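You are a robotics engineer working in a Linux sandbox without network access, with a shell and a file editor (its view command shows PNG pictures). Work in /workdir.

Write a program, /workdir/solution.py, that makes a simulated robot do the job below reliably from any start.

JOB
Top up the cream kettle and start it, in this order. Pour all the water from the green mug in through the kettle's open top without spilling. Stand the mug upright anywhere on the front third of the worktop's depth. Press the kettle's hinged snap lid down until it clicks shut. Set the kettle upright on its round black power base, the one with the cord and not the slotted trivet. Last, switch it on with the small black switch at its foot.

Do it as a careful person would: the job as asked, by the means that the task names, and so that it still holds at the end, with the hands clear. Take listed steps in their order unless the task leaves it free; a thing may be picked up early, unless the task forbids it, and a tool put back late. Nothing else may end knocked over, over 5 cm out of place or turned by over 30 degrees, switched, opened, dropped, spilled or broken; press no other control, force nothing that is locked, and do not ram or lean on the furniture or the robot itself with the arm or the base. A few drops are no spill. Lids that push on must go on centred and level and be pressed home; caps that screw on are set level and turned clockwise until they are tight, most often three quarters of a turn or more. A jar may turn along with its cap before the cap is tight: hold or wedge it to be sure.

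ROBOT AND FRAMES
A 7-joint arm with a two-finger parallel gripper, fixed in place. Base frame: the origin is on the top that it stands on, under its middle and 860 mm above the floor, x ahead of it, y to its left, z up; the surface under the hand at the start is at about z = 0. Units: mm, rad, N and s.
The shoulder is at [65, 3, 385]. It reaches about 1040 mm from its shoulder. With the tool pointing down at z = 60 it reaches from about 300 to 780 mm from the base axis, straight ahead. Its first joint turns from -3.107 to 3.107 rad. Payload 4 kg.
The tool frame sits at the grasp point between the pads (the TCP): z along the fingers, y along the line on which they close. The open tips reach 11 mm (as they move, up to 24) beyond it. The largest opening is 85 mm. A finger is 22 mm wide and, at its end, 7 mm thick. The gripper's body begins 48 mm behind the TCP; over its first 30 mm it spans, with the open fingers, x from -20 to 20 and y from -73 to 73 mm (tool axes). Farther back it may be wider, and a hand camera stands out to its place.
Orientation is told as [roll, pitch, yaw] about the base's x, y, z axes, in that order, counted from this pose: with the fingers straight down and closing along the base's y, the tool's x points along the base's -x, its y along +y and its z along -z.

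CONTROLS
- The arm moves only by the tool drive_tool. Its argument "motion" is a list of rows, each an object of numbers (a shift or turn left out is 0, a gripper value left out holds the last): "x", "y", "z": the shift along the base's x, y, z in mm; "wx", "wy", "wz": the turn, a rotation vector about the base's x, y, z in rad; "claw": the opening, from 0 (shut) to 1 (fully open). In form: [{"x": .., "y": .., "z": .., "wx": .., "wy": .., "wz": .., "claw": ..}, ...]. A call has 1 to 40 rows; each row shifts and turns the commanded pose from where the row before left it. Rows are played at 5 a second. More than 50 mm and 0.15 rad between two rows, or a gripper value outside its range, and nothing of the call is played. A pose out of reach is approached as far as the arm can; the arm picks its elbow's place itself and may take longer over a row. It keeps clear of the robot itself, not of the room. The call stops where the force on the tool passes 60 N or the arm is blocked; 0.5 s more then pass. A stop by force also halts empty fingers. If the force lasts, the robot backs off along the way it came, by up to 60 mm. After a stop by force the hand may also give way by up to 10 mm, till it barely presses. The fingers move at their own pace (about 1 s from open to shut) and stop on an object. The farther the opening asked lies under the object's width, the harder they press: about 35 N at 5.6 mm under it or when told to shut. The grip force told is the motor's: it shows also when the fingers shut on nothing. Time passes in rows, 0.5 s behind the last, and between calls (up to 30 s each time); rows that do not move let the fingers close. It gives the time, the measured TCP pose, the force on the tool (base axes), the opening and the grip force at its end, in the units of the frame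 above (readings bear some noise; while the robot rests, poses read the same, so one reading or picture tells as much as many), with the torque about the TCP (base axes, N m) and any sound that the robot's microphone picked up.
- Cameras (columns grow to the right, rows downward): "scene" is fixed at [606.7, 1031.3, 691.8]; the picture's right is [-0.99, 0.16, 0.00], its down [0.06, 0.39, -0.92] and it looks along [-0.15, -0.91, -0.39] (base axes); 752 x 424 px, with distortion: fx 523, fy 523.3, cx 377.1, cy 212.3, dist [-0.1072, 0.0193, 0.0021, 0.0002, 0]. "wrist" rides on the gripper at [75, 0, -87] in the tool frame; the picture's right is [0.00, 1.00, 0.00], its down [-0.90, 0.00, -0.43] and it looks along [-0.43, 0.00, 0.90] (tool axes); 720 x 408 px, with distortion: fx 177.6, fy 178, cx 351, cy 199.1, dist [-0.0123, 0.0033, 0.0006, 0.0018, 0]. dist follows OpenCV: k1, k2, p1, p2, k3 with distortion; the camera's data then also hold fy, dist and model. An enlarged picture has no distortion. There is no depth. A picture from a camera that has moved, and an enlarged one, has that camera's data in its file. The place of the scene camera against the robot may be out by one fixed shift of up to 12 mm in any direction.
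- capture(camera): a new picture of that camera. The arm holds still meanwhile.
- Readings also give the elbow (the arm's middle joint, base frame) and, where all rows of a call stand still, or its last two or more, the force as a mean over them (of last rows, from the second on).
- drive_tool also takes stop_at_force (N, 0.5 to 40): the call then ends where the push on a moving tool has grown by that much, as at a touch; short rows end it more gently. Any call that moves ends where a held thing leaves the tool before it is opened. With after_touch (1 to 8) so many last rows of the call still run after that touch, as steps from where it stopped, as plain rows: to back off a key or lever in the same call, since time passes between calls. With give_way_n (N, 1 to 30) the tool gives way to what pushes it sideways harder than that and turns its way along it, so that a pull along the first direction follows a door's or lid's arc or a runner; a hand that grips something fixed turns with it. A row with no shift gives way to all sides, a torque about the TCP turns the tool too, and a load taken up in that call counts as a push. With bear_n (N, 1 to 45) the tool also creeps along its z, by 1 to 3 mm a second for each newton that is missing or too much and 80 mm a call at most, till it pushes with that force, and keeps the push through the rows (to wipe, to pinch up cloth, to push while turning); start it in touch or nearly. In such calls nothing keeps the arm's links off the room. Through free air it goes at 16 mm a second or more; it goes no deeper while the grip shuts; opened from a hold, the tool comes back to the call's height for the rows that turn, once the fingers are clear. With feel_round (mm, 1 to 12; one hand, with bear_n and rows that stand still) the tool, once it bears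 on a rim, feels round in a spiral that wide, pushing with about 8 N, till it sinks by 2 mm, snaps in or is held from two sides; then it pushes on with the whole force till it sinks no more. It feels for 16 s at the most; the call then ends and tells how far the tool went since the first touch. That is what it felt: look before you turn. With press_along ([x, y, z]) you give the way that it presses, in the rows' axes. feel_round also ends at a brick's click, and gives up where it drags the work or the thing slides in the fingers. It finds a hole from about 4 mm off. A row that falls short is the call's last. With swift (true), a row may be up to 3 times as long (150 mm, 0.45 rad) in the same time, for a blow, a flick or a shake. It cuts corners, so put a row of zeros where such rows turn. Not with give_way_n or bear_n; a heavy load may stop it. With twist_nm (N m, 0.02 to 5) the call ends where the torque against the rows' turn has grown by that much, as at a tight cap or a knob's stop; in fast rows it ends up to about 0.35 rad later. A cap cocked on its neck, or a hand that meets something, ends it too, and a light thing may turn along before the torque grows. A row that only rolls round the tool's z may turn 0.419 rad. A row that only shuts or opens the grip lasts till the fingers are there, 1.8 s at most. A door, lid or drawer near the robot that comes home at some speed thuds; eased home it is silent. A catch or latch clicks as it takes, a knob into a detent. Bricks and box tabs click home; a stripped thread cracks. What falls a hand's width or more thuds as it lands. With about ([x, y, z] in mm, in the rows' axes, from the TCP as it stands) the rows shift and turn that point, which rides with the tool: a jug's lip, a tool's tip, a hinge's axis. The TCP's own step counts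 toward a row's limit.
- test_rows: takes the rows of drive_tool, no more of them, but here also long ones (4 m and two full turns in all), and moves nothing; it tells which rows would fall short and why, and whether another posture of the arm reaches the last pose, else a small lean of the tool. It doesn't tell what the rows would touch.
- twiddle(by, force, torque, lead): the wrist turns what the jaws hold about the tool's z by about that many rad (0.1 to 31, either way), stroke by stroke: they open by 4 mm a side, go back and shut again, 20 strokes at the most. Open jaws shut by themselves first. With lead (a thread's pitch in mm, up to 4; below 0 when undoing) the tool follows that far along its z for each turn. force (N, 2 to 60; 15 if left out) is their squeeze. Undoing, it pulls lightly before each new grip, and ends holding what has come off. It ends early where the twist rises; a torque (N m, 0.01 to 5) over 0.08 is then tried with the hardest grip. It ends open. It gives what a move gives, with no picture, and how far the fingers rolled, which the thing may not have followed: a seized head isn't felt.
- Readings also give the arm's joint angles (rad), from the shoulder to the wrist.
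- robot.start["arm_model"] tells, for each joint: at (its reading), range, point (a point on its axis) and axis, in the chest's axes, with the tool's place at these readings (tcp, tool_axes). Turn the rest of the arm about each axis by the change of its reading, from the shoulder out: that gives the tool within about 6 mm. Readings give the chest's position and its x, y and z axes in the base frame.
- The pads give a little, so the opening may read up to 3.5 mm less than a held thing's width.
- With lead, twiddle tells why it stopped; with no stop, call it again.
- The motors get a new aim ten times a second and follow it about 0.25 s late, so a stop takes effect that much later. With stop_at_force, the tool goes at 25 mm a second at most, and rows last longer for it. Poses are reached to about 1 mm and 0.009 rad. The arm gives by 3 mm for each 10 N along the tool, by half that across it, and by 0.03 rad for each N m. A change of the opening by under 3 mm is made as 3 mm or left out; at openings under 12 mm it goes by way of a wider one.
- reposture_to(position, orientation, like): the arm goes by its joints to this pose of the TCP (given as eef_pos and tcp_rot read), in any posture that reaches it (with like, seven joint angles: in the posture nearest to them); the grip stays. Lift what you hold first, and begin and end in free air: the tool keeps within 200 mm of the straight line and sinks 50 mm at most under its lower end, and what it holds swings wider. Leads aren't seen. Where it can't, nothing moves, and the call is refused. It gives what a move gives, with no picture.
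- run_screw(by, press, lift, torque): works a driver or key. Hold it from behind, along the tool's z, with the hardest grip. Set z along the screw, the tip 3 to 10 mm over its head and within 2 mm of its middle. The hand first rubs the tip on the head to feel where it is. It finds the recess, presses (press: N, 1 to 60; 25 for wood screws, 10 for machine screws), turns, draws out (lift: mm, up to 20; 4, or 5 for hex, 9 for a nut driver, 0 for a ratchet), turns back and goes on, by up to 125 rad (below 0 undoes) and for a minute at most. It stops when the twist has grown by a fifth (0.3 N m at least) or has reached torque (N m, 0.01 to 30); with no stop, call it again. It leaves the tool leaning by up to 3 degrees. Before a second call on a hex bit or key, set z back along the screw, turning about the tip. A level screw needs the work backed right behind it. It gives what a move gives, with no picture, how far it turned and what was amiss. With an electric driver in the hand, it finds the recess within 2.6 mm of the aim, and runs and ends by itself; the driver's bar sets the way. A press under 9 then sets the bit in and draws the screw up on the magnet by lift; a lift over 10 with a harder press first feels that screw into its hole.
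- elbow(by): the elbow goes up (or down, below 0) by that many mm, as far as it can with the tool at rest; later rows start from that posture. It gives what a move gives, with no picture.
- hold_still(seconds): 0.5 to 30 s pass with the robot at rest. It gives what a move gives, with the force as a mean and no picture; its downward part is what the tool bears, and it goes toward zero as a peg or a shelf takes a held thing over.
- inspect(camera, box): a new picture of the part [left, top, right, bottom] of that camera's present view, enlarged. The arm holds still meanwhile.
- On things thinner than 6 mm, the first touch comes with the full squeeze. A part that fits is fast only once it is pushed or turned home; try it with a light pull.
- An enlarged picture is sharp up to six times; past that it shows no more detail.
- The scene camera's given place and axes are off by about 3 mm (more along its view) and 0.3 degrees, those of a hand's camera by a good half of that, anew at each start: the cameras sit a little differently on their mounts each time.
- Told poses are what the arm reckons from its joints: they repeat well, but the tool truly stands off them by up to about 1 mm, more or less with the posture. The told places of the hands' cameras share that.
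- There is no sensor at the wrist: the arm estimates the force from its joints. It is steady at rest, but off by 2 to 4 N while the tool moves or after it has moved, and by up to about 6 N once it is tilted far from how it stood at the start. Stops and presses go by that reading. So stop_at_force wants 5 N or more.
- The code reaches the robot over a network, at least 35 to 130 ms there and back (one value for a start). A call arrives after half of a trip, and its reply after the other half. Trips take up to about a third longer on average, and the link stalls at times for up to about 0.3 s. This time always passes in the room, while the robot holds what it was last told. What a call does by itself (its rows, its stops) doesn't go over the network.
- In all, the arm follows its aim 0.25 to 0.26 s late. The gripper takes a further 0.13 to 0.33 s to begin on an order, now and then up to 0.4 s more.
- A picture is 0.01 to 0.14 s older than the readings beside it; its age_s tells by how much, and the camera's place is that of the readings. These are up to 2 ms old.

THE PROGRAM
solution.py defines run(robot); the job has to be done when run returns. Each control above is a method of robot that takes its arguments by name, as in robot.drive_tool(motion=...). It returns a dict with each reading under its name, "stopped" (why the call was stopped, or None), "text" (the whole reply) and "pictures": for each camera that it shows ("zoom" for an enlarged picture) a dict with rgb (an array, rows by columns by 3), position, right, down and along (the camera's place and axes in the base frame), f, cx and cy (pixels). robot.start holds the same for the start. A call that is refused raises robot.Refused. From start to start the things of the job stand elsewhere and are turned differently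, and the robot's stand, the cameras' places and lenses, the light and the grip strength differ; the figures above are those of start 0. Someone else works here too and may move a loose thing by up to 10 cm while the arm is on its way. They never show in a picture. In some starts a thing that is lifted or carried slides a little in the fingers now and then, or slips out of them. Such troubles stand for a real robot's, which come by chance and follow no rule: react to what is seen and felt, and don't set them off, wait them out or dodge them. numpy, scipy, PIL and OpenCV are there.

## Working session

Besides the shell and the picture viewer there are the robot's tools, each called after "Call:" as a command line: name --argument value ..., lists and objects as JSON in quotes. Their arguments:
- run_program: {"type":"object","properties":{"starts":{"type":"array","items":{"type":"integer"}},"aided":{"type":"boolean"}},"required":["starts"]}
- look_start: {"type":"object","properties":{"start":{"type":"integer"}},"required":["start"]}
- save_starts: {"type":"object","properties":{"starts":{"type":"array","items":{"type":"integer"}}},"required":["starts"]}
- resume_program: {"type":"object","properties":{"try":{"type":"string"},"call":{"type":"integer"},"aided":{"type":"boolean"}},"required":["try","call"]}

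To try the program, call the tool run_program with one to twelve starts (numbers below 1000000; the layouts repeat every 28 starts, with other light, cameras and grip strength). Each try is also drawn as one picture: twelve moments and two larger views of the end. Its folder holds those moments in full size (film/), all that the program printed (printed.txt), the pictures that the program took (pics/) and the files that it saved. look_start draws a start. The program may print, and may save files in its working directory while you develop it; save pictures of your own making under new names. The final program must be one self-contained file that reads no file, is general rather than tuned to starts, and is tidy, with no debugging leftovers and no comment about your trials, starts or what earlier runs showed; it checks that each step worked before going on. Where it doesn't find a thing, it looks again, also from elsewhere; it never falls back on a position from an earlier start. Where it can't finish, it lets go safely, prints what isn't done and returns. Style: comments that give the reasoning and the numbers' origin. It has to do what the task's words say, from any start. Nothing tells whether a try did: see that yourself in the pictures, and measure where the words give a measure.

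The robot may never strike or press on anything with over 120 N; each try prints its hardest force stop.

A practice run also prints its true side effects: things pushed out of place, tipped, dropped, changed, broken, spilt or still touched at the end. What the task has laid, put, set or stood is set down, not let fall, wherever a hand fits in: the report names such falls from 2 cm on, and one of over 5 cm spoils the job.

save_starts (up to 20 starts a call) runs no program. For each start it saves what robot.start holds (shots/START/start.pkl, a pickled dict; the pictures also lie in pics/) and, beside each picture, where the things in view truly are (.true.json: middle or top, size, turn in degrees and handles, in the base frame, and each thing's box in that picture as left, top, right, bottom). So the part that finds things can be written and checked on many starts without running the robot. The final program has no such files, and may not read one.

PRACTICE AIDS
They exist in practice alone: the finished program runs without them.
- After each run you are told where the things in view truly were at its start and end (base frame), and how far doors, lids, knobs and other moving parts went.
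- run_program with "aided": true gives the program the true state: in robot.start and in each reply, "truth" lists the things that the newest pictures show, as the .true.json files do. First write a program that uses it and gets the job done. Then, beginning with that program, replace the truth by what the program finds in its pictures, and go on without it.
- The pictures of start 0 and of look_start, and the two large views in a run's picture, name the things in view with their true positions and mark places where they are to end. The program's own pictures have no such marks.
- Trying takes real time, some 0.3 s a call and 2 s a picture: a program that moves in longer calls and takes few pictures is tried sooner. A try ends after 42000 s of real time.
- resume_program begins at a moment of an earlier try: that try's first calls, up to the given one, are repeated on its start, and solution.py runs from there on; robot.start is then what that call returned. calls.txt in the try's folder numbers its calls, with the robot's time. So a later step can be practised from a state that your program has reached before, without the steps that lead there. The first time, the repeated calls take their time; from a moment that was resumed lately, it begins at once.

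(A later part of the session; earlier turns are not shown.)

View /workdir/view/a.png

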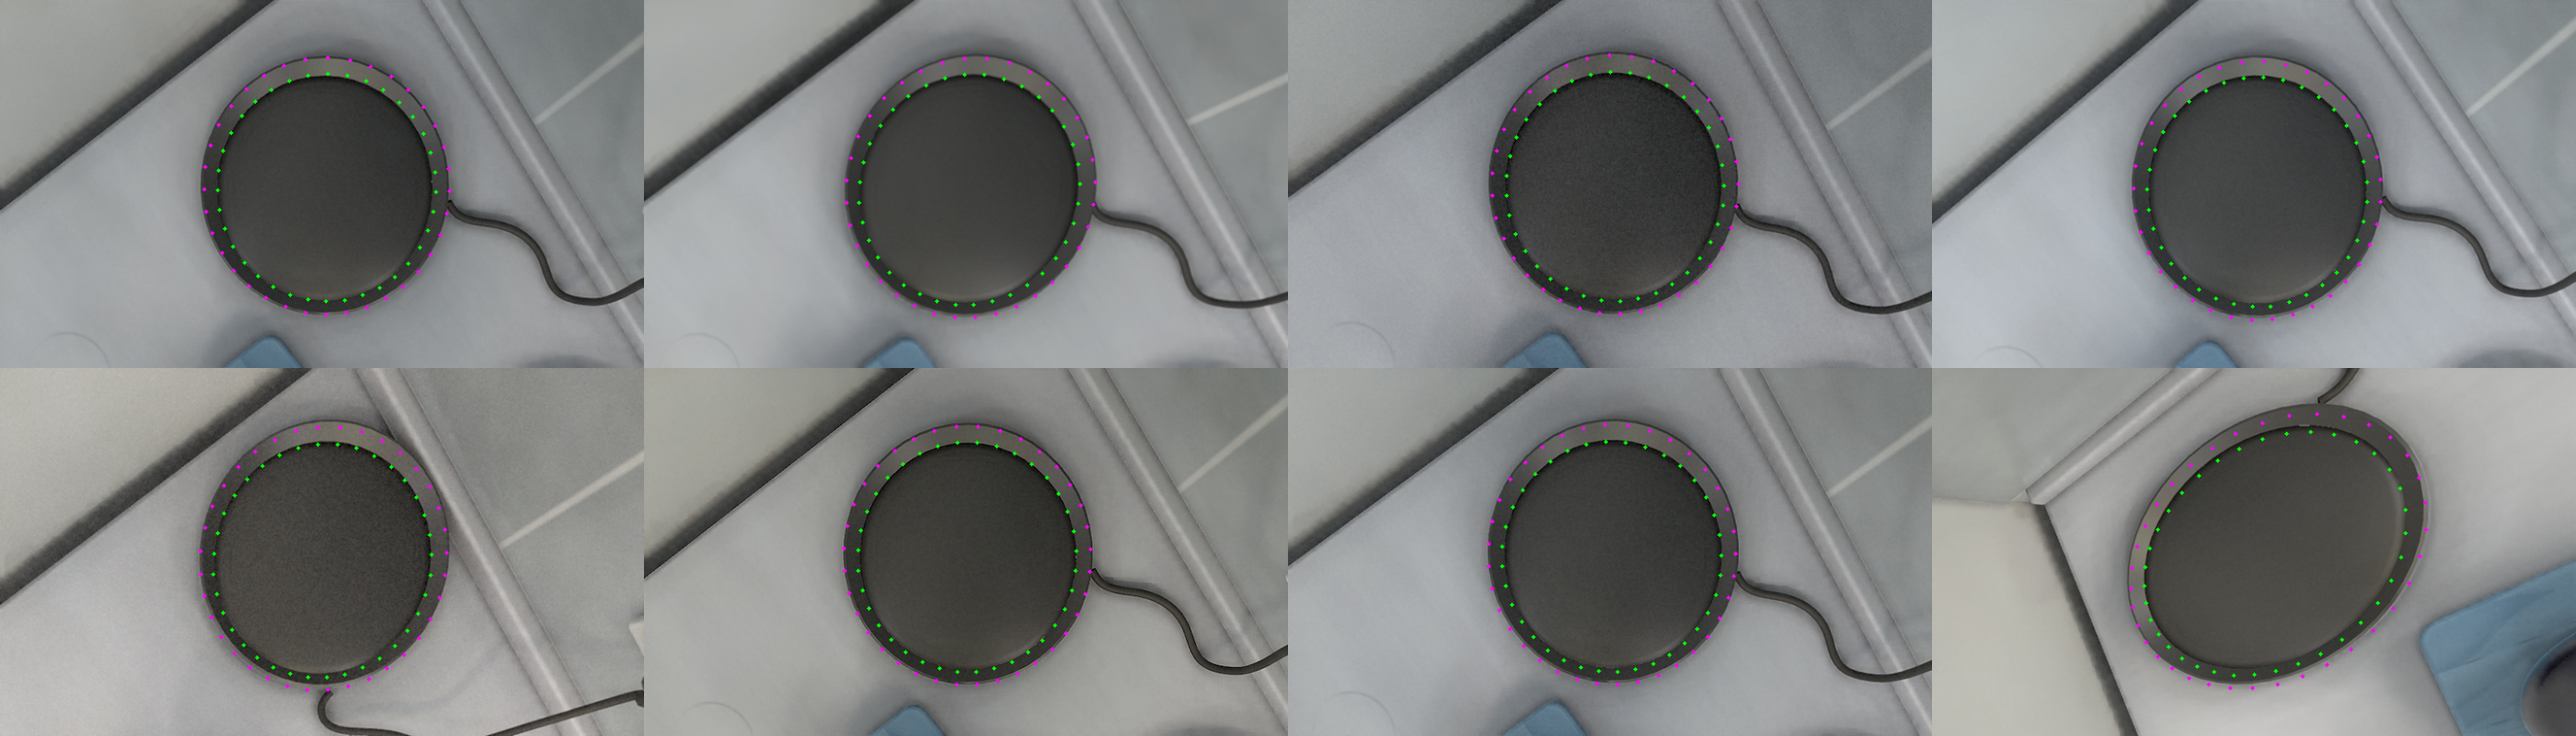

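```bash
cd /workdir && ls && ls dev src && wc -l src/*.py && cat dev/mk.sh dev/clean.sh
```

```text
__pycache__
dev
pics
runs
shots
solution.py
src
start0
view
dev:
__pycache__
cal.py
cal2.py
cams.pkl
clean.sh
e1.py
e2.py
e3.py
e4.py
exp_base.py
f_models_param.py
fallback1.py
k1.py
k2.py
k3.py
k4.py
kin0.py
last.py
lib0.py
lk.py
load.py
log.py
looks.py
mk.sh
mont.py
par.json
par_base.json
par_kettle.json
par_mug.json
pr.sh
r0.py
r1.py
r2.py
r3.py
r4.py
r5.py
r6.py
r7.py
r8.py
src_topbar
src_v1
src_v2
src_v3
src_v4
stub.py
summ.py
t1.py
t10.py
t11.py
t12.py
t13.py
t14.py
t15.py
t16.py
t17.py
t18.py
t19.py
t2.py
t20.py
t21.py
t22.py
t23.py
t24.py
t25.py
t26.py
t27.py
t28.py
t29.py
t3.py
t30.py
t31.py
t4.py
t5.py
t6.py
t7.py
t8.py
t9.py
tru.py
truth.py
v1.py
v10.py
v11.py
v12.py
v13.py
v14.py
v15.py
v16.py
v17.py
v18.py
v19.py
v2.py
v20.py
v21.py
v22.py
v23.py
v24.py
v25.py
v26.py
v27.py
v3.py
v4.py
v5.py
v6.py
v7.py
v8.py
v9.py
vis0.py
vis1.py
x1.py
x2.py
x3.py
x4.py
x5.py
x6.py
x7.py
x_common.py

src:
a_head.py
b_shapes.py
c_arm.py
d_ways.py
e_hand.py
f_models.py
g_eyes.py
h_job.py
  146 src/a_head.py
  240 src/b_shapes.py
  244 src/c_arm.py
  332 src/d_ways.py
   69 src/e_hand.py
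   66 src/f_models.py
  424 src/g_eyes.py
  428 src/h_job.py
 1949 total
#!/bin/bash
cd /workdir; for f in src/?_*.py dev/x_common.py dev/$1; do cat $f; echo; echo; done > solution.py
#!/bin/bash
cd /workdir; python3 - <<'PY'
import glob,re
s="\n\n\n".join(open(f).read().strip("\n") for f in sorted(glob.glob("src/?_*.py")))+"\n"
s=re.sub(r"\n *self\.(score|match|other) = [^\n=]*\n","\n",s)
s=s.replace("still = self.match = ","still = ")
open("solution.py","w").write(s)
PY
```

```bash
cd /workdir && cat src/h_job.py
```

```text
# ---------------------------------------------------------------- the job

TRIES = 10  # for each step
BLUR = (5.0, 4 * DEG)  # the mug's pose in the hand is measured no better than this
# A thing that shifts or turns more than this in the fingers is gripped anew. The kettle always
# swings some 15 degrees round its handle as it comes to rest on a finger.
SLID = {"mug": (12.0, 13 * DEG), "kettle": (19.0, 28 * DEG)}
MOVED = (10.0, 10 * DEG)  # a thing that is farther than this from its place needs a new plan
# The weaker the fingers' squeeze (N), the more aslant the kettle's 1.7 N m wedge its handle.
SQUEEZES, WEDGES = [18, 22], np.array([34, 28]) * DEG
WEDGE_OPENING = 36.0
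LEAN = 11 * DEG  # of the hand; the handle rolls between the pads, so the kettle leans half as much


def differ(a, b, limits):
    return any(np.linalg.norm(gap) > limit for gap, limit in zip(gap_between(a, b), limits))


class Job:
    def __init__(self, robot):
        self.hand, self.world = Hand(robot), World()
        self.arm, self.eyes = self.hand.arm, Eyes(robot, self.hand)
        self.held = None  # the name of what is in the hand
        self.grip = self.hold = None  # the tool's pose in that thing's frame: as taken, and now
        self.wedge = None  # the angle of the kettle's handle between the pads, while it is lifted
        self.strength = SQUEEZES[0]  # the fingers' squeeze, as felt on the last thing
        self.trail = None  # the path by which the hand came near to a thing
        self.setbacks = 0  # in the present step

    # ------------------------------------------------------------ looking

    def look(self, *needed):
        """Measures the hold and the things named anew, and notes if another thing has moved."""
        world, eyes, lifted = self.world, self.eyes, {}
        eyes.look()
        if self.held:
            thing = eyes.in_hand(self.held, world.but(**{self.held: self.in_air()}))
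            if thing is None:
                raise Trouble(f"the {self.held} is not seen in the hand")
            hold, lifted = inverse(thing) @ self.hand.tool, {self.held: thing}
            if self.held == "kettle" or differ(hold, self.hold, BLUR):
                self.hold = hold
        for name in ("mug", "kettle", "base"):
            if name in needed:
                found, world.lid = eyes.find(name, world)
                if found is None:
                    raise Trouble(f"the {name} is not seen standing anywhere")
                setattr(world, name, found)
            elif name != self.held and getattr(world, name) is not None:
                setattr(world, name, eyes.watch(name, world.but(**lifted)))

    def view(self, points, steep):
        """With each setback, the place to look from is picked more freely."""
        self.go(self.plan(view_ways(points, steep, 0.15 + 0.3 * self.setbacks), "look"), FULL_OPENING)

    def survey(self, *needed):
        """From above the front third, finds the worktop's corner and the things named."""
        world, eyes = self.world, self.eyes
        if world.room is None:
            eyes.look()
            world.room = eyes.room(None)
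        if world.room is None:
            # Turning about the upright is safe wherever the hand is.
            self.hand.move(about(place_of(self.hand.tool), 50 * DEG * UP) @ self.hand.tool)
            raise Trouble("the worktop's corner is not seen")
        self.view(carried(world.room, choices([-600, -400, -200, 0], [-DEPTH / 3, 0], [0, 150]).T), 0.6)
        eyes.look()
        closer = eyes.room(world.room)
        world.room = world.room if closer is None else closer
        self.look(*needed)

    def find_base(self):
        """From above the back of the worktop, then from right above the base."""
        world = self.world
        self.view(carried(world.room, choices([-550, -300, -50], [-700, -400], [0]).T), 0.6)
        self.look("base")
        aslant = self.eyes.pictures[0]
        self.view(ring(190, 0, 12, place_of(world.base)), 3)
        self.look("base")
        world.tall = self.eyes.tall(world, [aslant, self.eyes.pictures[0]])

    # ------------------------------------------------------------ moving

    def plan(self, ways, what, from_here=False):
        plan = best_way(self.arm, self.world, ways, self.hand.q if from_here else None, self.hand.q)
        if plan is None:
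            raise Trouble(f"there is no clear way to {what}")
        return plan

    def go(self, plan, opening):
        self.hand.travel(self.world, plan.posture, plan.paths[0][0])
        if abs(self.hand.width - opening) > 3:
            self.hand.open_to(opening)

    def come_to(self, name, plan, opening):
        """To the start of a plan. Gives its paths, mended for where the thing is now seen."""
        planned = getattr(self.world, name)
        self.go(plan, opening)
        self.look(name)
        seen = getattr(self.world, name)
        if differ(planned, seen, MOVED):
            raise Trouble(f"the {name} has been moved")
        return [seen @ inverse(planned) @ path for path in plan.paths]

    def retreat(self):
        """Back along the trail, from the point of it where the hand is."""
        trail, self.trail = self.trail, None
        if trail is not None:
            shift, turn = (np.linalg.norm(v, axis=-1) for v in gap_between(trail, self.hand.tool))
            self.hand.move(trail[max(np.argmin(shift + 200 * turn) - 1, 0)::-1], 100)

    def in_air(self):
        """The pose of what is held."""
        if self.wedge is not None:
            # What the bar prises open beyond the hand's roll, the kettle tips forward by.
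            wedge = wedge_at(self.hand.width)
            self.hold = about(place_of(self.hold), (wedge - self.wedge) * EY) @ self.hold
            self.wedge = wedge
        return self.hand.tool @ inverse(self.hold)

    def grasp(self, name, paths):
        hand = self.hand
        self.trail = np.concatenate(paths[:2])
        hand.move(paths[0])
        hand.move(paths[1], stop_at_force=12)
        hand.open_to(0)
        if abs(hand.width - GRIP_WIDTH[name]) > 6:
            hand.open_to(OPENING[name])
            raise Trouble(f"the fingers did not close on the {name}")
        self.grip = self.hold = inverse(getattr(self.world, name)) @ hand.tool
        self.held, self.trail, self.strength = name, None, hand.squeeze

    def carry(self, place, yaw, *pace):
        """The held thing to an upright pose."""
        self.in_air()
        self.hand.move(upright(place, yaw) @ self.hold, *pace)

    def lost(self):
        return self.hand.width < GRIP_WIDTH[self.held] - 8

    def check_hold(self, may_slide=False):
        if self.lost():
            raise Trouble(f"the {self.held} has slipped out")
        self.look()
        turn, shift = np.linalg.norm((self.hold - self.grip)[:3, 2:], axis=0)  # of the fingers' line
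        if not may_slide and np.greater((shift, turn), SLID[self.held]).any():
            raise Trouble(f"the {self.held} has slid in the fingers")

    def set_down(self, z):
        """Straight down till what is below takes the weight. At 8 mm a second the stop's lag
        of a quarter second adds 2 mm, which the arm's give turns into some 10 N."""
        thing = self.in_air()
        goal = upright(place_of(thing), yaw_of(thing))
        if thing[2, 3] > z + 14:
            self.hand.move(at_height(goal, z + 14) @ self.hold, 25, stop_at_force=9)
        if self.hand.glide(at_height(goal, z - 20) @ self.hold, 8, stop_at_force=7):
            raise Trouble(f"the {self.held} met nothing to stand on")
        self.let_go(z)

    def let_go(self, z):
        """The kettle's handle may have slid or tipped in the fingers, so they first go back
        to their place on it; else the inner one could hook its bend."""
        name, hand, thing = self.held, self.hand, self.in_air()
        thing = at_height(upright(place_of(thing), yaw_of(thing)), z)
        setattr(self.world, name, thing)
        hand.open_to(min(max(OPENING[name], hand.width + 14), FULL_OPENING))
        if self.wedge is not None:
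            hand.glide(thing @ self.grip, 25, 0.3)
            hand.open_to(OPENING[name])
        self.held = self.wedge = None
        self.trail = chain(backed(hand.tool, STAND_OFF), hand.tool, steps=6)[0]
        hand.move(self.trail[0], stop_at_force=10)
        self.trail = None

    def put_down(self, here):
        """On the front third. What has to be lifted first may settle anew in the fingers, so
        the rest of the way is planned again after that."""
        name = self.held
        for _ in range(2):
            grip = self.hold if self.wedge is None else self.grip
            lift, *paths = self.plan(down_ways(self.world, name, self.in_air(), grip, self.hold, here),
                                     f"put the {name} down", True).paths
            rise = lift[-1, 2, 3] - self.hand.tool[2, 3]
            self.hand.move(lift, 60, 0.4)
            if rise < HOVER:
                break
            self.look()
        self.hand.move(paths[0], 100, 0.4)
        with suppress(Trouble):  # what is not seen has to feel its way down from here
            self.look()
            thing = self.in_air()
            if thing[2, 3] > 2 * HOVER:
                self.carry(place_of(at_height(thing, HOVER)), yaw_of(thing), 100, 0.4)
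                self.look()
        self.set_down(0)

    def shift(self, name, goal, plan):
        paths = self.come_to(name, plan, OPENING[name])
        self.grasp(name, paths)
        if name == "mug":
            self.hand.move(raised(self.hand.tool, HOVER), 40)
            self.check_hold()
            self.hand.move(paths[2], 80)
            self.check_hold(may_slide=True)
            self.set_down(0)
        else:
            # With its handle raised a little, the kettle rides on the far edge of its foot
            # and can't be pulled over.
            self.hand.move(raised(np.concatenate([self.hand.tool[None], paths[2]]), 6), 50, 0.3)
            self.hand.move(paths[2][-1], 15)
            self.let_go(0)
        self.look(name)

    def make_ready(self, name, ways_in, limit):
        """Gives a plan for a step. Where none costs less than the limit, first stands the thing
        where one is better; the limit eases with each place weighed and each shift made."""
        world, arm = self.world, self.arm
        for limit, patience in ((limit, 8), (limit + 0.7, 40), (np.inf, 40)):
            best, better = best_way(arm, world, ways_in(world), near=self.hand.q, patience=patience), None
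            for rank, goal in enumerate(goals(world, name)):
                if best and best.cost < limit + 0.08 * rank:
                    break
                shift = best_way(arm, world, shift_ways(world, name, goal), near=self.hand.q, patience=3)
                then = world.but(**{name: goal})
                step = shift and best_way(arm, then, ways_in(then), patience=6)
                if step and not (best and best.cost < step.cost + 0.3):
                    best, better = step, (goal, shift)
            if better:
                self.shift(name, *better)
            elif best:
                return best
        raise Trouble(f"there is no clear way to take the {name}")

    def press(self, paths, forces):
        """Presses with growing force till a click comes. The arm gives by up to 5 mm for each
        10 N, so it aims that much deeper; the last push is a plain one, of some 50 N."""
        hand = self.hand
        self.trail = np.concatenate(paths[:2])
        hand.move(self.trail, 80)
        for force in forces + [None]:
            hand.glide(raised(paths[2], -25), 8, **({"stop_at_force": force} if force else {}))
            hand.glide(paths[1], 40)  # this only unloads the arm, where no stop has done so
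            hand.move(paths[1], 40)
            if hand.clicks:
                break
        self.retreat()

    def free_hand(self):
        """Draws back from where it went wrong, and puts down what is held."""
        self.retreat()
        if self.held and self.lost():
            self.held = self.wedge = None
            self.hand.move(raised(backed(self.hand.tool, STAND_OFF), 20), 50)
        if self.held:
            with suppress(Trouble):
                self.look()
            thing, stood = self.in_air(), getattr(self.world, self.held)
            if self.held == "kettle" and self.over_base(thing):
                self.set_down(BASE_SEAT)
            elif np.linalg.norm(place_of(thing) - place_of(raised(stood, HOVER / 2))) < 45:
                self.set_down(stood[2, 3])
            else:
                self.put_down(here=True)

    def give_up(self):
        """If no free place is in reach, what is held is lowered till it rests, right where it is."""
        try:
            self.free_hand()
        except Trouble:
            if self.held:
                self.hand.glide(at_height(self.hand.tool, 0), 12, stop_at_force=WEIGHT[self.held] + 3)
                self.let_go(max(self.in_air()[2, 3], 0))

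    # ------------------------------------------------------------ the steps

    def pour(self):
        world, hand = self.world, self.hand
        if world.lid < LID_OPEN / 2:
            raise Trouble("the lid is not open")
        plan = self.make_ready("mug", lambda w: pour_ways(w, w.mug), 1.9)
        paths = self.come_to("mug", plan, FULL_OPENING)
        self.grasp("mug", paths)
        hand.move(paths[2][0], 40)
        self.check_hold()
        hand.move(paths[2][1:], 120)
        self.check_hold()
        for _ in range(TRIES):
            kettle, hold = world.kettle, self.hold
            over, tilt = self.plan(pour_ways(world, self.in_air(), hold), "pour", True).paths
            hand.move(over, 120, 0.4)
            self.check_hold()
            if not (differ(kettle, world.kettle, MOVED) or differ(hold, self.hold, (8, 8 * DEG))):
                break
        else:
            raise Trouble("the kettle does not stay in its place")
        # No water comes up to 45 degrees, so there is time for a last look.
        self.trail, wet = tilt, 3 + np.searchsorted(POUR_TILT, 45 * DEG)
        hand.move(tilt[:wet], 100, 20 * DEG)
        self.check_hold()
        if differ(kettle, world.kettle, MOVED):
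            raise Trouble("the kettle has been moved")
        hand.move(tilt[wet:], 100, 20 * DEG)
        hand.wait(2.5)
        self.look()
        if tilt_of(self.in_air()) < 102 * DEG:
            raise Trouble("the mug was not tipped far enough to be empty")

    def stand_mug(self):
        self.retreat()
        if self.held:
            self.look()
            self.put_down(here=False)
        self.look("mug")
        if not self.world.on_front_third(self.world.mug, MUG_RADIUS):
            for goal in goals(self.world, "mug"):
                plan = best_way(self.arm, self.world, shift_ways(self.world, "mug", goal), patience=3)
                if plan:
                    self.shift("mug", goal, plan)
                    return self.stand_mug()
            raise Trouble("the mug can't be brought to the front third")

    def shut_lid(self):
        world, hand = self.world, self.hand
        if world.lid > LID_OPEN / 2 and not hand.clicks:
            paths = self.come_to("kettle", self.plan(lid_ways(world), "push the lid over"), 0)
            self.trail = np.concatenate(paths[:2])
            hand.move(self.trail, 80)
            hand.move(paths[2], stop_at_force=10)
            self.trail = None
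            hand.move(raised(backed(hand.tool, 40), 20))
            self.look("kettle")
            if world.lid > LID_OPEN / 2:
                raise Trouble("the lid did not fall")
        if not hand.clicks:
            self.press(self.come_to("kettle", self.plan(lid_ways(world), "press the lid"), 0), [18, 38])
        if not hand.clicks:
            raise Trouble("the lid did not click")
        world.lid = 0

    def clear_base(self):
        """A cord that lies across the base would keep the kettle off its seat."""
        hand = self.hand
        self.find_base()
        cord = self.eyes.cord(self.world)
        if cord is not None:
            plan = self.plan(cord_ways(self.world, cord), "take the cord off the base")
            self.go(plan, OPENING["cord"])
            self.trail = plan.paths[0]
            hand.move(self.trail, 25, stop_at_force=8)
            hand.open_to(0)
            if hand.width > GRIP_WIDTH["cord"] / 2:
                hand.glide(plan.paths[1], 25, stop_at_force=15)
            hand.open_to(CORD_FREE)
            self.trail = None
            hand.move(backed(hand.tool, STAND_OFF), 60)
            self.find_base()
            if self.eyes.cord(self.world) is not None:
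                raise Trouble("the cord still lies across the base")

    def seat_kettle(self):
        world, hand = self.world, self.hand
        if world.base is None or np.linalg.norm(place_of(world.kettle) - place_of(world.base)) > 150:
            self.clear_base()
        elif self.over_base(world.kettle):
            return
        yaw_costs = base_yaw_costs(self.arm, world)
        wedge = np.interp(self.strength, SQUEEZES, WEDGES)
        holds = wedged(WRENCH_GRIPS, wedge)
        plan = self.make_ready("kettle", lambda w: kettle_ways(w, yaw_costs, w.kettle, WRENCH_GRIPS, holds, LEAN), 1.1)
        paths = self.come_to("kettle", plan, OPENING["kettle"])
        self.grasp("kettle", paths)
        # The handle comes up first; then the roll lifts the far edge of the foot.
        self.hold, self.wedge = wedged(self.grip, wedge), wedge
        hand.open_to(WEDGE_OPENING)
        hand.move(np.array([world.kettle @ self.hold, raised(world.kettle, 18) @ leaning(self.hold, LEAN)]), 20, 0.3)
        self.check_hold()
        hand.move(paths[2], 80)
        # The kettle settles in the fingers as it travels, so over the base it is planned anew.
        for lean in (LEAN / 2, 0):
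            self.check_hold(may_slide=not lean)
            ways = kettle_ways(world, yaw_costs, self.in_air(), self.grip[None], self.hold[None], lean, True)
            over, down = self.plan(ways, "reach the base", True).paths[:2]
            hand.move(over, 100, 0.35)
        hand.move(down, 50, 0.2)
        self.check_hold(may_slide=True)
        self.carry(place_of(world.base) + (BASE_SEAT + HOVER) * UP, yaw_of(self.in_air()), 50, 0.2)
        self.set_down(BASE_SEAT)
        self.look("kettle")
        self.eyes.close_up(world.kettle)
        if not self.over_base(world.kettle):
            raise Trouble("the kettle does not sit on its base")

    def over_base(self, kettle):
        """Kettle and base are each measured to about 5 mm."""
        base = self.world.base
        return base is not None and np.hypot(*place_of(inverse(base) @ kettle)[:2]) < 12

    def switch_on(self):
        world, hand = self.world, self.hand
        if not hand.clicks:
            self.press(self.come_to("kettle", self.plan(switch_ways(world), "press the switch"), 0), [12, 25, 38])
        if not hand.clicks:
            raise Trouble("the switch did not click")


def run(robot):
    job = Job(robot)
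    steps = [("pour the water", job.pour, ("mug", "kettle")), ("stand the mug", job.stand_mug, ("mug",)),
             ("shut the lid", job.shut_lid, ("kettle",)),
             ("set the kettle on its base", job.seat_kettle, ("kettle",)),
             ("switch it on", job.switch_on, ("kettle",))]
    for done, (what, step, things) in enumerate(steps):
        job.hand.clicks = 0
        for job.setbacks in range(TRIES):
            try:
                if job.setbacks or not done:
                    job.free_hand()
                    job.survey(*things)
                step()
                break
            except (Trouble, robot.Refused) as trouble:
                print(f"Trying to {what}: {trouble}.")
        else:
            with suppress(Trouble, robot.Refused):
                job.give_up()
            print("Not done:", "; ".join(what for what, _, _ in steps[done:]))
            return
    print("Done.")
```

```bash
cd /workdir && cat src/a_head.py src/d_ways.py
```

```text
"""Top up the kettle from the mug, shut its lid, set it on its base and switch it on.

The program finds the worktop's corner, the mug, the kettle and the base by fitting
their shapes to its pictures. For each step it lists many ways to do it, plays them
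through on a model of the arm and the room, and takes the one with the most room to
spare. It looks again just before each touch and checks each step after it.

Units are mm, rad and N. A pose is a 4 x 4 matrix in the base frame; most functions
take stacks of poses or points, so that many ways are weighed at once.
"""
from collections import namedtuple
from contextlib import suppress
from functools import cache
from itertools import product

import cv2
import numpy as np
from scipy import ndimage
from scipy.sparse.csgraph import dijkstra
from scipy.spatial.transform import Rotation

EX, EY, UP = np.eye(3)
DEG = np.pi / 180
RANDOM = np.random.default_rng(0)


class Trouble(Exception):
    """A step can't go on as it was planned."""


# ---------------------------------------------------------------- poses

def unit(v):
    v = np.asarray(v, float)
    return v / np.maximum(np.linalg.norm(v, axis=-1, keepdims=True), 1e-12)


def times(amount, v):
    """Vectors v scaled by a stack of amounts."""
    return np.asarray(amount, float)[..., None] * v


def heading(angle):
    return times(np.cos(angle), EX) + times(np.sin(angle), EY)


def bearing(v):
    return np.arctan2(v[..., 1], v[..., 0])


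def wrapped(angle):
    return (angle + np.pi) % (2 * np.pi) - np.pi


def turned(v):
    """The matrix of a rotation vector (Rodrigues)."""
    v = np.asarray(v, float)
    half = np.linalg.norm(v, axis=-1)[..., None, None] / (2 * np.pi)
    k = np.cross(np.eye(3), v[..., None, :])
    return np.eye(3) + np.sinc(2 * half) * k + 0.5 * np.sinc(half) ** 2 * (k @ k)


def turn_vector(r):
    """The rotation vector of a matrix, for turns short of a half turn."""
    sine = (r - np.swapaxes(r, -1, -2))[..., [2, 0, 1], [1, 2, 0]] / 2
    cosine = (np.trace(r, axis1=-2, axis2=-1) - 1) / 2
    return times(np.arctan2(np.linalg.norm(sine, axis=-1), cosine), unit(sine))


def pose(place=(0, 0, 0), axes=np.eye(3)):
    place = np.asarray(place, float)
    t = np.zeros(np.broadcast_shapes(place.shape[:-1], axes.shape[:-2]) + (4, 4))
    t[..., :3, :3], t[..., :3, 3], t[..., 3, 3] = axes, place, 1
    return t


def place_of(t):
    return t[..., :3, 3]


def yaw_of(t):
    return bearing(t[..., 0])


def tilt_of(t):
    return np.arccos(np.clip(t[..., 2, 2], -1, 1))


def inverse(t):
    back = np.swapaxes(t[..., :3, :3], -1, -2)
    return pose(-(back @ t[..., :3, 3:])[..., 0], back)


def carried(t, points):
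    """Points (..., n, 3) of a frame t, told in the frame that t is told in."""
    return points @ np.swapaxes(t[..., :3, :3], -1, -2) + t[..., None, :3, 3]


def upright(place, yaw):
    return pose(place, turned(times(yaw, UP)))


def aimed(place, z, x):
    """A pose with its z along z and its x as near to x as can be."""
    z = unit(z)
    y = unit(np.cross(z, x))
    return pose(place, np.stack(np.broadcast_arrays(np.cross(y, z), y, z), -1))


def about(point, v):
    """The motion that turns by the rotation vector v about a point."""
    return pose(point, turned(v)) @ pose(-np.asarray(point, float))


def raised(t, by):
    return pose(times(by, UP)) @ t


def backed(t, by):
    """A tool pose drawn back along the fingers."""
    return t @ pose(times(by, -UP))


def gap_between(a, b):
    """The shift and the turn that lead from pose a to pose b."""
    return (place_of(b) - place_of(a),
            turn_vector(b[..., :3, :3] @ np.swapaxes(a[..., :3, :3], -1, -2)))


def part_way(a, b, share):
    shift, turn = gap_between(a, b)
    return pose(place_of(a) + times(share, shift), turned(times(share, turn)) @ a[..., :3, :3])


def chain(*keys, steps=1):
    """Stacks of key poses joined to paths (ways, poses, 4, 4), in straight steps."""
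    keys = np.broadcast_arrays(*[k.reshape(-1, 4, 4) for k in keys])
    path = [part_way(a, b, (i + 1) / steps) for a, b in zip(keys, keys[1:]) for i in range(steps)]
    return np.stack([keys[0]] + path, 1)


def choices(*options):
    """All combinations of the options, as one array for each."""
    return np.array(list(product(*options)), float).T


# ---------------------------------------------------------------- ways to do each step
# Each function gives the costs of many ways and a function that makes the legs of some.

STAND_OFF = 90.0  # the hand stops this far short of a thing and looks at it again
HOVER = 25.0  # a carried thing's last stop over the place where it is set down
OVER_LID, OVER_CLUTTER = 335.0, CLUTTER + 40  # carrying heights; the open lid's top is at 305
GRIP_WIDTH = {"mug": 2 * MUG_RADIUS, "kettle": 2 * KETTLE_HANDLE_RADIUS, "cord": 5.5}
OPENING = {"mug": FULL_OPENING, "kettle": 46.0, "cord": 26.0}  # some 10 mm beside a handle or cord
CORD_FREE = 18.0  # an opening that lets the cord go
WEIGHT = {"mug": 6.0, "kettle": 15.0}  # with their water, as the arm feels them
CAMERA = np.array([75, 0, -87.0])  # the wrist camera's place in the tool's frame


def slanted(turn, dip):
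    """The direction with this heading that points down by this angle."""
    return times(np.cos(dip), heading(turn)) - times(np.sin(dip), UP)


def at_height(t, z):
    return raised(t, z - t[..., 2, 3])


def across(start, spot, swing, z, steps=9):
    """Paths of an upright thing at the height z to a spot, turning by swing on the way."""
    share = np.linspace(0, 1, steps)
    places = place_of(start) + times(share, (spot - place_of(start))[..., None, :])
    return at_height(upright(places, yaw_of(start) + swing[:, None] * share), z)


def swings(start, yaw, long_way):
    """The turn from a pose's yaw to another yaw, the short or the long way round."""
    swing = wrapped(yaw - yaw_of(start))
    return swing - long_way * np.sign(swing) * 2 * np.pi


def taking(grip, name):
    """The legs on which the open hand comes to a grip along its fingers."""
    return [Leg(chain(backed(grip, STAND_OFF)), OPENING[name]),
            Leg(chain(backed(grip, STAND_OFF / 2), grip), OPENING[name], 6, (name,))]


def leaving(grip, name):
    return [Leg(chain(grip, backed(grip, STAND_OFF), steps=2), OPENING[name], 6, (name,))]


def holding(path, grip, name, margin=10.0, on=None):
    """The leg on which the hand carries a thing along a path of that thing."""
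    load = (MUG_BALLS if name == "mug" else KETTLE_BALLS, inverse(grip), (name, on))
    return [Leg(path @ grip[..., None, :, :], GRIP_WIDTH[name] + 8 * (name == "kettle"), margin, (name,),
                load, 0.0 if on else WEIGHT[name])]


def view_ways(points, steep, chance):
    """Poses from which the wrist camera sees these points, the more `steep` the more from
    right above. The fingers leave it free from 20 degrees over their line to 30 under it."""
    middle = points.mean(0) * [1, 1, 0]
    toward = bearing(middle)
    short, aside, z, dip, roll = choices([0, 70, 140, 220, 300], [-100, 0, 100], [430, 510, 590],
                                         np.arange(45, 91, 15) * DEG, np.array([0, 90, -90, 180]) * DEG)
    eyes = carried(upright(middle, toward), np.column_stack([-short, aside, z]))
    cameras = aimed(eyes, slanted(toward, dip), heading(toward) + UP) @ upright((0, 0, 0), roll)
    x, y, far = np.moveaxis(carried(inverse(cameras), points), -1, 0)
    seen = (np.abs(np.arctan2(x, far) + 5 * DEG) < 25 * DEG) & (np.abs(y) < 1.5 * far)
    cost = (3 * (1 - seen.mean(1)) + steep * np.hypot(short, aside) / z + z / 1000 + 0.05 * np.abs(roll)
            + RANDOM.uniform(0, chance, len(z)))
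    return cost, lambda i: [Leg(chain(cameras[i] @ pose(-CAMERA)), FULL_OPENING, 45)]


def front_spots(world, away_from, apart):
    """Places along the middle of the front third, the better the farther from a thing."""
    x, y = choices(np.arange(-700, -160, 30), -DEPTH / 6 + np.array([-35, 0, 35]))
    spots = carried(world.room, np.column_stack([x, y, 0 * x]))
    crowded = np.maximum(apart - np.linalg.norm(spots - place_of(away_from), axis=1), 0)
    return spots, crowded / 150 + np.abs(y + DEPTH / 6) / 200


def mug_grips(turn, dip, z, short):
    """Tool poses in the mug's frame across its middle, if the mug leaves room for them."""
    grips = backed(aimed(times(z, UP), slanted(turn, dip), heading(turn) + UP), short)
    handle = least_gap(lambda p: to_line(p, MUG_HANDLE), grips, finger_balls(80)) - MUG_HANDLE_RADIUS
    return grips[np.minimum(least_gap(to_mug, grips, PALM_BALLS), handle) > 4.5]


# To pour, the hand comes almost level with the mug's handle beyond the fingertips. It holds
# the mug at half its height, 5 mm short of its axis so that the palm clears the rim.
# Where there is no room for that, it comes more steeply and has to hold it higher.
POUR_GRIPS = np.concatenate([
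    mug_grips(*choices(np.arange(-50, 51, 10) * DEG, np.array([14, 22]) * DEG, [48], [5])),
    mug_grips(*choices(np.r_[-50:51:20, 150:211:20] * DEG, np.array([36, 52]) * DEG, [64], [5]))])
TOP_GRIPS = mug_grips(*choices(np.r_[-45:46:15, 135:226:15] * DEG, np.array([55, 70, 85]) * DEG, [66], [0]))

# The lip's height over the kettle's rim at each tilt, so that the mug's wall and foot clear
# the rim by 15 mm. Water first runs back along the wall, so the lip starts past the middle.
POUR_TILT = np.array([0, 15, 30, 45, 60, 75, 90, 102, 114]) * DEG
POUR_HEIGHT = np.array([122, 118, 106, 88, 66, 44, 26, 20, 20])
POUR_AHEAD = np.array([10, 10, 12, 14, 14, 12, 7, 1, -5])


def pouring(middle, lip, toward):
    """The mug's poses as it tilts over the point of its rim at the angle `lip`."""
    middle, lip, toward = (np.asarray(v)[:, None] for v in (middle, lip, toward))
    where = middle + times(POUR_AHEAD, heading(toward)) + times(POUR_HEIGHT, UP)
    tilt = turned(times(POUR_TILT, heading(toward + np.pi / 2)))
    return (pose(where, tilt) @ upright((0, 0, 0), toward - lip)
            @ pose(-MUG_RADIUS * heading(lip) - MUG_HEIGHT * UP))


def pour_ways(world, mug, held=None):
    """From the mug's pose to the end of the pour. The open lid often forces the mug higher.
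    Water that meets a finger or the handle is thrown about, so the lip keeps from both."""
    grips = POUR_GRIPS if held is None else held[None]
    which, aside, toward, extra, shy = choices(
        range(len(grips)), np.arange(-52.5, 53, 15) * DEG, np.arange(0, 360, 10) * DEG,
        [5, 35, 65, 100, 115], [0, 8])
    which = which.astype(int)
    lip = wrapped(bearing(grips[which, :, 2]) + aside)
    swing = swings(mug, toward - lip, 0)
    cost = (extra / 110 + shy / 40 + 0.6 * (aside / (60 * DEG)) ** 4 + 0.1 * np.abs(swing)
            + np.maximum(60 - np.abs(lip) / DEG, 0) / 50 + 0.5 * (grips[which, 2, 2] < -0.5))
    middle = carried(world.kettle, times(-shy, EX) + times(KETTLE_HEIGHT + extra, UP))

    def legs(i):
        grip, pour = grips[which[i]], pouring(middle[i], lip[i], toward[i])
        over = across(mug, place_of(pour[:, 0]), swing[i], OVER_LID)
        lift = taking(mug @ grip, "mug") + holding(
            chain(raised(mug, HOVER), over[:, 0], steps=4), grip, "mug")
        return (lift if held is None else []) + holding(over, grip, "mug") + holding(
            np.concatenate([chain(over[:, -1], pour[:, 0], steps=2), pour[:, 1:]], 1), grip, "mug", 12)

    return np.where(np.abs(lip) > 39 * DEG, cost, np.inf), legs


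def down_ways(world, name, thing, grip, hold, here):
    """From a thing's pose in the air to a place on the front third, and off it. The place is
    well away from the other thing, or, with `here`, right below if that is free."""
    spots, cost = front_spots(world, world.kettle if name == "mug" else world.mug, 380)
    if here and world.on_front_third(thing, 6 + (MUG_RADIUS if name == "mug" else KETTLE_FOOT)):
        spots, cost = np.vstack([spots, place_of(thing)]), np.r_[cost + 1, 0]
    which, swing, z = choices(range(len(spots)), np.arange(-240, 241, 15) * DEG,
                              np.unique(np.maximum(thing[2, 3], [HOVER, OVER_CLUTTER, OVER_LID])))
    which = which.astype(int)

    def legs(i):
        over = across(thing, spots[which[i]], swing[i], z[i, None], 13)
        down = chain(over[:, -1], at_height(over[:, -1], HOVER), steps=4)
        return (holding(chain(thing, over[:, 0], steps=3)[:, 1:], hold, name, 0, "top")
                + holding(over, hold, name, 5) + holding(down, hold, name, 5)
                + leaving(at_height(over[:, -1], 0) @ grip, name))

    return cost[which] + 0.08 * np.abs(swing) + (z - thing[2, 3]) / 200, legs


def shift_ways(world, name, goal):
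    """To stand the mug or the kettle at a goal from where it can be taken for its step.
    The mug is lifted from above; the kettle is drawn over the worktop."""
    thing = getattr(world, name)
    grips, costs, z = ((TOP_GRIPS, 1 + TOP_GRIPS[:, 2, 2], HOVER) if name == "mug"
                       else (DRAW_GRIPS, DRAW_COSTS, 0))
    which, long_way = choices(range(len(grips)), [0, 1]).astype(int)
    grip, swing = grips[which], swings(thing, yaw_of(goal), long_way)

    def legs(i):
        path = across(thing, place_of(goal), swing[i], z, 13)
        return (taking(thing @ grip[i], name) + holding(path[:, 1:], grip[i], name, 5, "top")
                + leaving(goal @ grip[i], name))

    return np.where(np.abs(swing) < 230 * DEG, costs[which] + 0.2 * np.abs(swing), np.inf), legs


def pointing(lean, toward, roll):
    """Poses of the shut hand, leaning to point toward a heading, that have the lowest part of
    the fingertips at the origin: the middle of their end, of an edge, or a corner."""
    tools = aimed((0, 0, 0), slanted(toward, np.pi / 2 - lean), heading(toward) + UP) @ upright((0, 0, 0), roll)
    corners = carried(tools, np.array([[x, y, tip_reach(0)] for x in (-10, 10) for y in (-6, 6)]))
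    weight = np.exp(-corners[..., 2:] / 1.5)
    lowest = (weight * corners).sum(1) / weight.sum(1)
    lowest[:, 2] = corners[..., 2].min(1)
    return pose(-lowest) @ tools


def pressing(spot, hands, touch):
    """The legs on which the fingertips come to a spot and straight down on it."""
    on = pose(spot) @ hands
    return [Leg(chain(backed(raised(on, 20), STAND_OFF)), 0), Leg(chain(raised(on, 20)), 0, 7),
            Leg(chain(raised(on, -4)), 0, 4, (touch,))]


def lid_ways(world):
    """The fingertips sweep the open lid over by its knob; a lid that lies on its catch they
    press straight down on its knob, since a push from the side would slide the kettle."""
    lean, toward, roll = choices(np.array([6, 18, 30, 42, 54]) * DEG, np.arange(0, 360, 20) * DEG,
                                 np.array([0, 90, -90]) * DEG)
    hands = pointing(lean, toward, roll)
    knob = carried(lid_frame(world.lid), KNOB[None])[0]
    behind, swept, knob = carried(world.kettle, knob + np.array([[42, 0, -4], [-50, 0, -4], [0, 0, 0]]))

    def legs(i):
        if world.lid < LID_OPEN / 2:
            return pressing(knob, hands[i], "lid")
        start = pose(behind) @ hands[i]
        return [Leg(chain(backed(start, STAND_OFF)), 0), Leg(chain(start), 0, 10),
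                Leg(chain(pose(swept) @ hands[i]), 0, 10, ("lid",))]

    return lean ** 2 + 0.15 * np.abs(roll), legs


def switch_ways(world):
    """The hand leans in from outside, so that it clears the kettle's body and handle."""
    lean, aside, roll = choices(np.array([12, 24, 36]) * DEG, np.arange(-60, 61, 30) * DEG,
                                np.array([0, 90, -90, 180]) * DEG)
    paddle = world.kettle @ switch_frame()
    hands = pointing(lean, yaw_of(paddle) + np.pi + aside, roll)
    return (lean ** 2 + 0.1 * np.abs(aside) + 0.15 * np.abs(roll),
            lambda i: pressing(carried(paddle, PRESS_POINT[None])[0], hands[i], "switch"))


def cord_ways(world, rim):
    """To pinch a cord that runs from the base's far rim across it to the plug, 50 mm along,
    where a finger fits under it, and to lead it round till it is 45 degrees from the plug. It
    is taut, so the pinch may get no farther from the plug. The base turns along and is drawn
    a little to that side, so the side away from the trivet is better."""
    lean, toward, flip, twist, side = choices(
        np.arange(18, 61, 6) * DEG, np.arange(0, 360, 10) * DEG, [-1, 1], [0, 0.15, 0.3, 0.4, 0.5], [-1, 1])
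    middle, plug, share = place_of(world.base), world.plug(), np.linspace(0, 1, 9)
    sweep = side * ((side * (bearing(plug - middle) - bearing(rim - middle))) % (2 * np.pi) - 45 * DEG)
    turns = bearing(rim - middle) + times(sweep, share)
    cords = middle + times(BASE_RADIUS - 10 * share, heading(turns)) + times(rim[2], UP) - plug
    spots = plug + times(np.minimum(np.linalg.norm(cords, axis=-1), np.linalg.norm(rim - plug) - 50), unit(cords))
    spots[..., 2] = np.maximum(spots[..., 2], 42)
    hands = backed(aimed((0, 0, 0), slanted(toward, np.pi / 2 - lean), times(flip, plug - rim)), 12)

    def legs(i):
        path = upright(spots[i], times(twist[i] * sweep[i], share)) @ hands[i, None]
        return [Leg(chain(backed(path[:, 0], STAND_OFF), path[:, 0], steps=2), OPENING["cord"], 3, ("top",)),
                Leg(path, GRIP_WIDTH["cord"], 3, ("top",)),
                Leg(chain(path[:, -1], backed(path[:, -1], STAND_OFF), steps=2), CORD_FREE, 2, ("top",))]

    return lean ** 2 + (np.cos(turns[:, 4] - yaw_of(world.room)) < 0), legs


def draw_grips():
    """Tool poses in the kettle's frame that pinch the top bar of its handle from above, and
    their costs. Those that lean over the lid or aside reach a handle by the wall. The knob is
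    no hold, since a pull on it undoes the lid's catch."""
    dip, lean, side = choices(np.arange(55, 126, 10) * DEG, np.array([0, -18, 18, -36, 36]) * DEG, [-1, 1])
    grips = about([0, 0, 180], times(lean, EX)) @ aimed([98, 0, 184], slanted(0 * dip, dip), times(side, EX))
    lid = least_gap(lambda p: to_lid(p, 0), grips, hand_balls(OPENING["kettle"]))
    return grips[lid > 5], (1 + grips[:, 2, 2] + np.abs(lean))[lid > 5]


def wrench_grips():
    """Tool poses in the kettle's frame with one finger inside the upright bar of the handle
    and one outside it. Pads on the bar's sides would let the 1.5 kg swing down between them;
    for the same reason the fingers lie square to the handle's plane. They dip but little,
    since a steep hand would bear the bar on its very tips."""
    side, dip = choices([-1, 1], np.array([12, 21, 30]) * DEG)
    return backed(aimed([125, 0, 124], slanted(side * 90 * DEG, dip), UP), -5)


def wedged(grips, angle):
    """Such grips, rolled so far that the pads' edges wedge the bar and bear the kettle level."""
    return grips @ upright((0, 0, 0), angle * np.sign(grips[..., 1, 2]))


def leaning(holds, angle):
    """Such holds, tipped so that the kettle leans toward the hand. It hangs from its handle
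    like a door: toward the hand it soon rests on a finger's link, the other way it would
    swing right round."""
    return about(place_of(holds), times(angle * np.sign(holds[..., 1, 2]), EX)) @ holds


def wedge_at(width):
    """The wedge's angle, from how far the bar has prised the pads apart."""
    angles = np.linspace(0, 50 * DEG, 26)
    return np.interp(width, GRIP_WIDTH["kettle"] / np.cos(angles) + FINGER_WIDTH * np.tan(angles), angles)


(DRAW_GRIPS, DRAW_COSTS), WRENCH_GRIPS = draw_grips(), wrench_grips()
BASE_YAWS = np.arange(0, 360, 5) * DEG


def base_yaw_costs(arm, world):
    """How well the kettle's handle and switch are clear, and the switch can be pressed, for
    each turn of the kettle on its base."""
    costs = []
    for yaw in BASE_YAWS:
        there = world.but(kettle=upright(place_of(world.base) + BASE_SEAT * UP, yaw), lid=0)
        room = least_gap(lambda p: there.distance(p, ("kettle",)), there.kettle, KETTLE_JUTS)
        cost, legs = switch_ways(there)
        press = spare_room(arm, there, legs(np.arange(len(cost)))) if room > 5 else np.zeros(1)
        costs.append(2 / (1 + (press > 0).sum()) + 4 / room if (press > 0).any() else np.inf)
    return np.array(costs)


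def kettle_ways(world, yaw_costs, kettle, grips, holds, lean, taken=False):
    """From the kettle's pose to the base, and off its handle. `grips` are the hand's poses
    on the standing kettle, `holds` those on the hanging one. It leans till it is over the base."""
    which, yaw, long_way = choices(range(len(grips)), range(len(BASE_YAWS)), [0, 1]).astype(int)
    swing = swings(kettle, BASE_YAWS[yaw], long_way)
    dip = -np.arcsin(grips[which, 2, 2])
    cost = yaw_costs[yaw] + 0.1 * np.abs(swing) + 2 * np.maximum(dip - 21 * DEG, 0)
    # Where the base is close under the plug, the wide foot comes down in front of that.
    above = place_of(world.base) + OVER_CLUTTER * UP
    above += world.room[:3, 1] * np.clip(KETTLE_FOOT + 25 - world.distance(above, ("clutter", "kettle")), 0, 25)

    def legs(i):
        grip, hold = grips[which[i]], holds[which[i]]
        over = across(kettle, above, swing[i], OVER_CLUTTER, 13)
        seated = upright(place_of(world.base) + BASE_SEAT * UP, BASE_YAWS[yaw[i]])
        lift = taking(kettle @ grip, "kettle") + holding(
            chain(raised(kettle, HOVER), over[:, 0], steps=2), leaning(hold, lean), "kettle", 6)
        down = holding(chain(over[:, -1], raised(seated, 2 * HOVER), steps=2)[:, 1:], hold, "kettle", 4)
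        return (([] if taken else lift) + holding(over, leaning(hold, lean), "kettle", 6) + down
                + [Leg(chain(seated @ hold), OPENING["kettle"], 6, ("kettle",))]
                + leaving(seated @ grip, "kettle"))

    return np.where(np.abs(swing) < 260 * DEG, cost, np.inf), legs


def goals(world, name):
    """Where to stand a thing that can't be taken where it is, the likeliest first. The hand
    has most room for the mug from the open front, and for the kettle with its handle toward
    the arm; a handle that is by the wall may have to be turned to the back first."""
    other, best_out, yaws = ((world.kettle, 330, [-130, -90, -50]) if name == "mug"
                             else (world.mug, 600, [-150, -168, 175, -60]))
    thing, (spots, cost) = getattr(world, name), front_spots(world, other, 330)
    cost += np.linalg.norm(spots - place_of(thing), axis=1) / 300
    cost += np.maximum(np.abs(np.linalg.norm(spots[:, :2] - [60, 0], axis=1) - best_out) - 40, 0) / 80
    which, yaw = choices(range(len(spots)), np.array(yaws) * DEG + yaw_of(world.room))
    cost = cost[which.astype(int)] + 0.15 * np.abs(swings(thing, yaw, 0))
    order = np.argsort(cost + RANDOM.uniform(0, 0.4, len(cost)))[:40]
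    return upright(spots[which[order].astype(int)], yaw[order])
```

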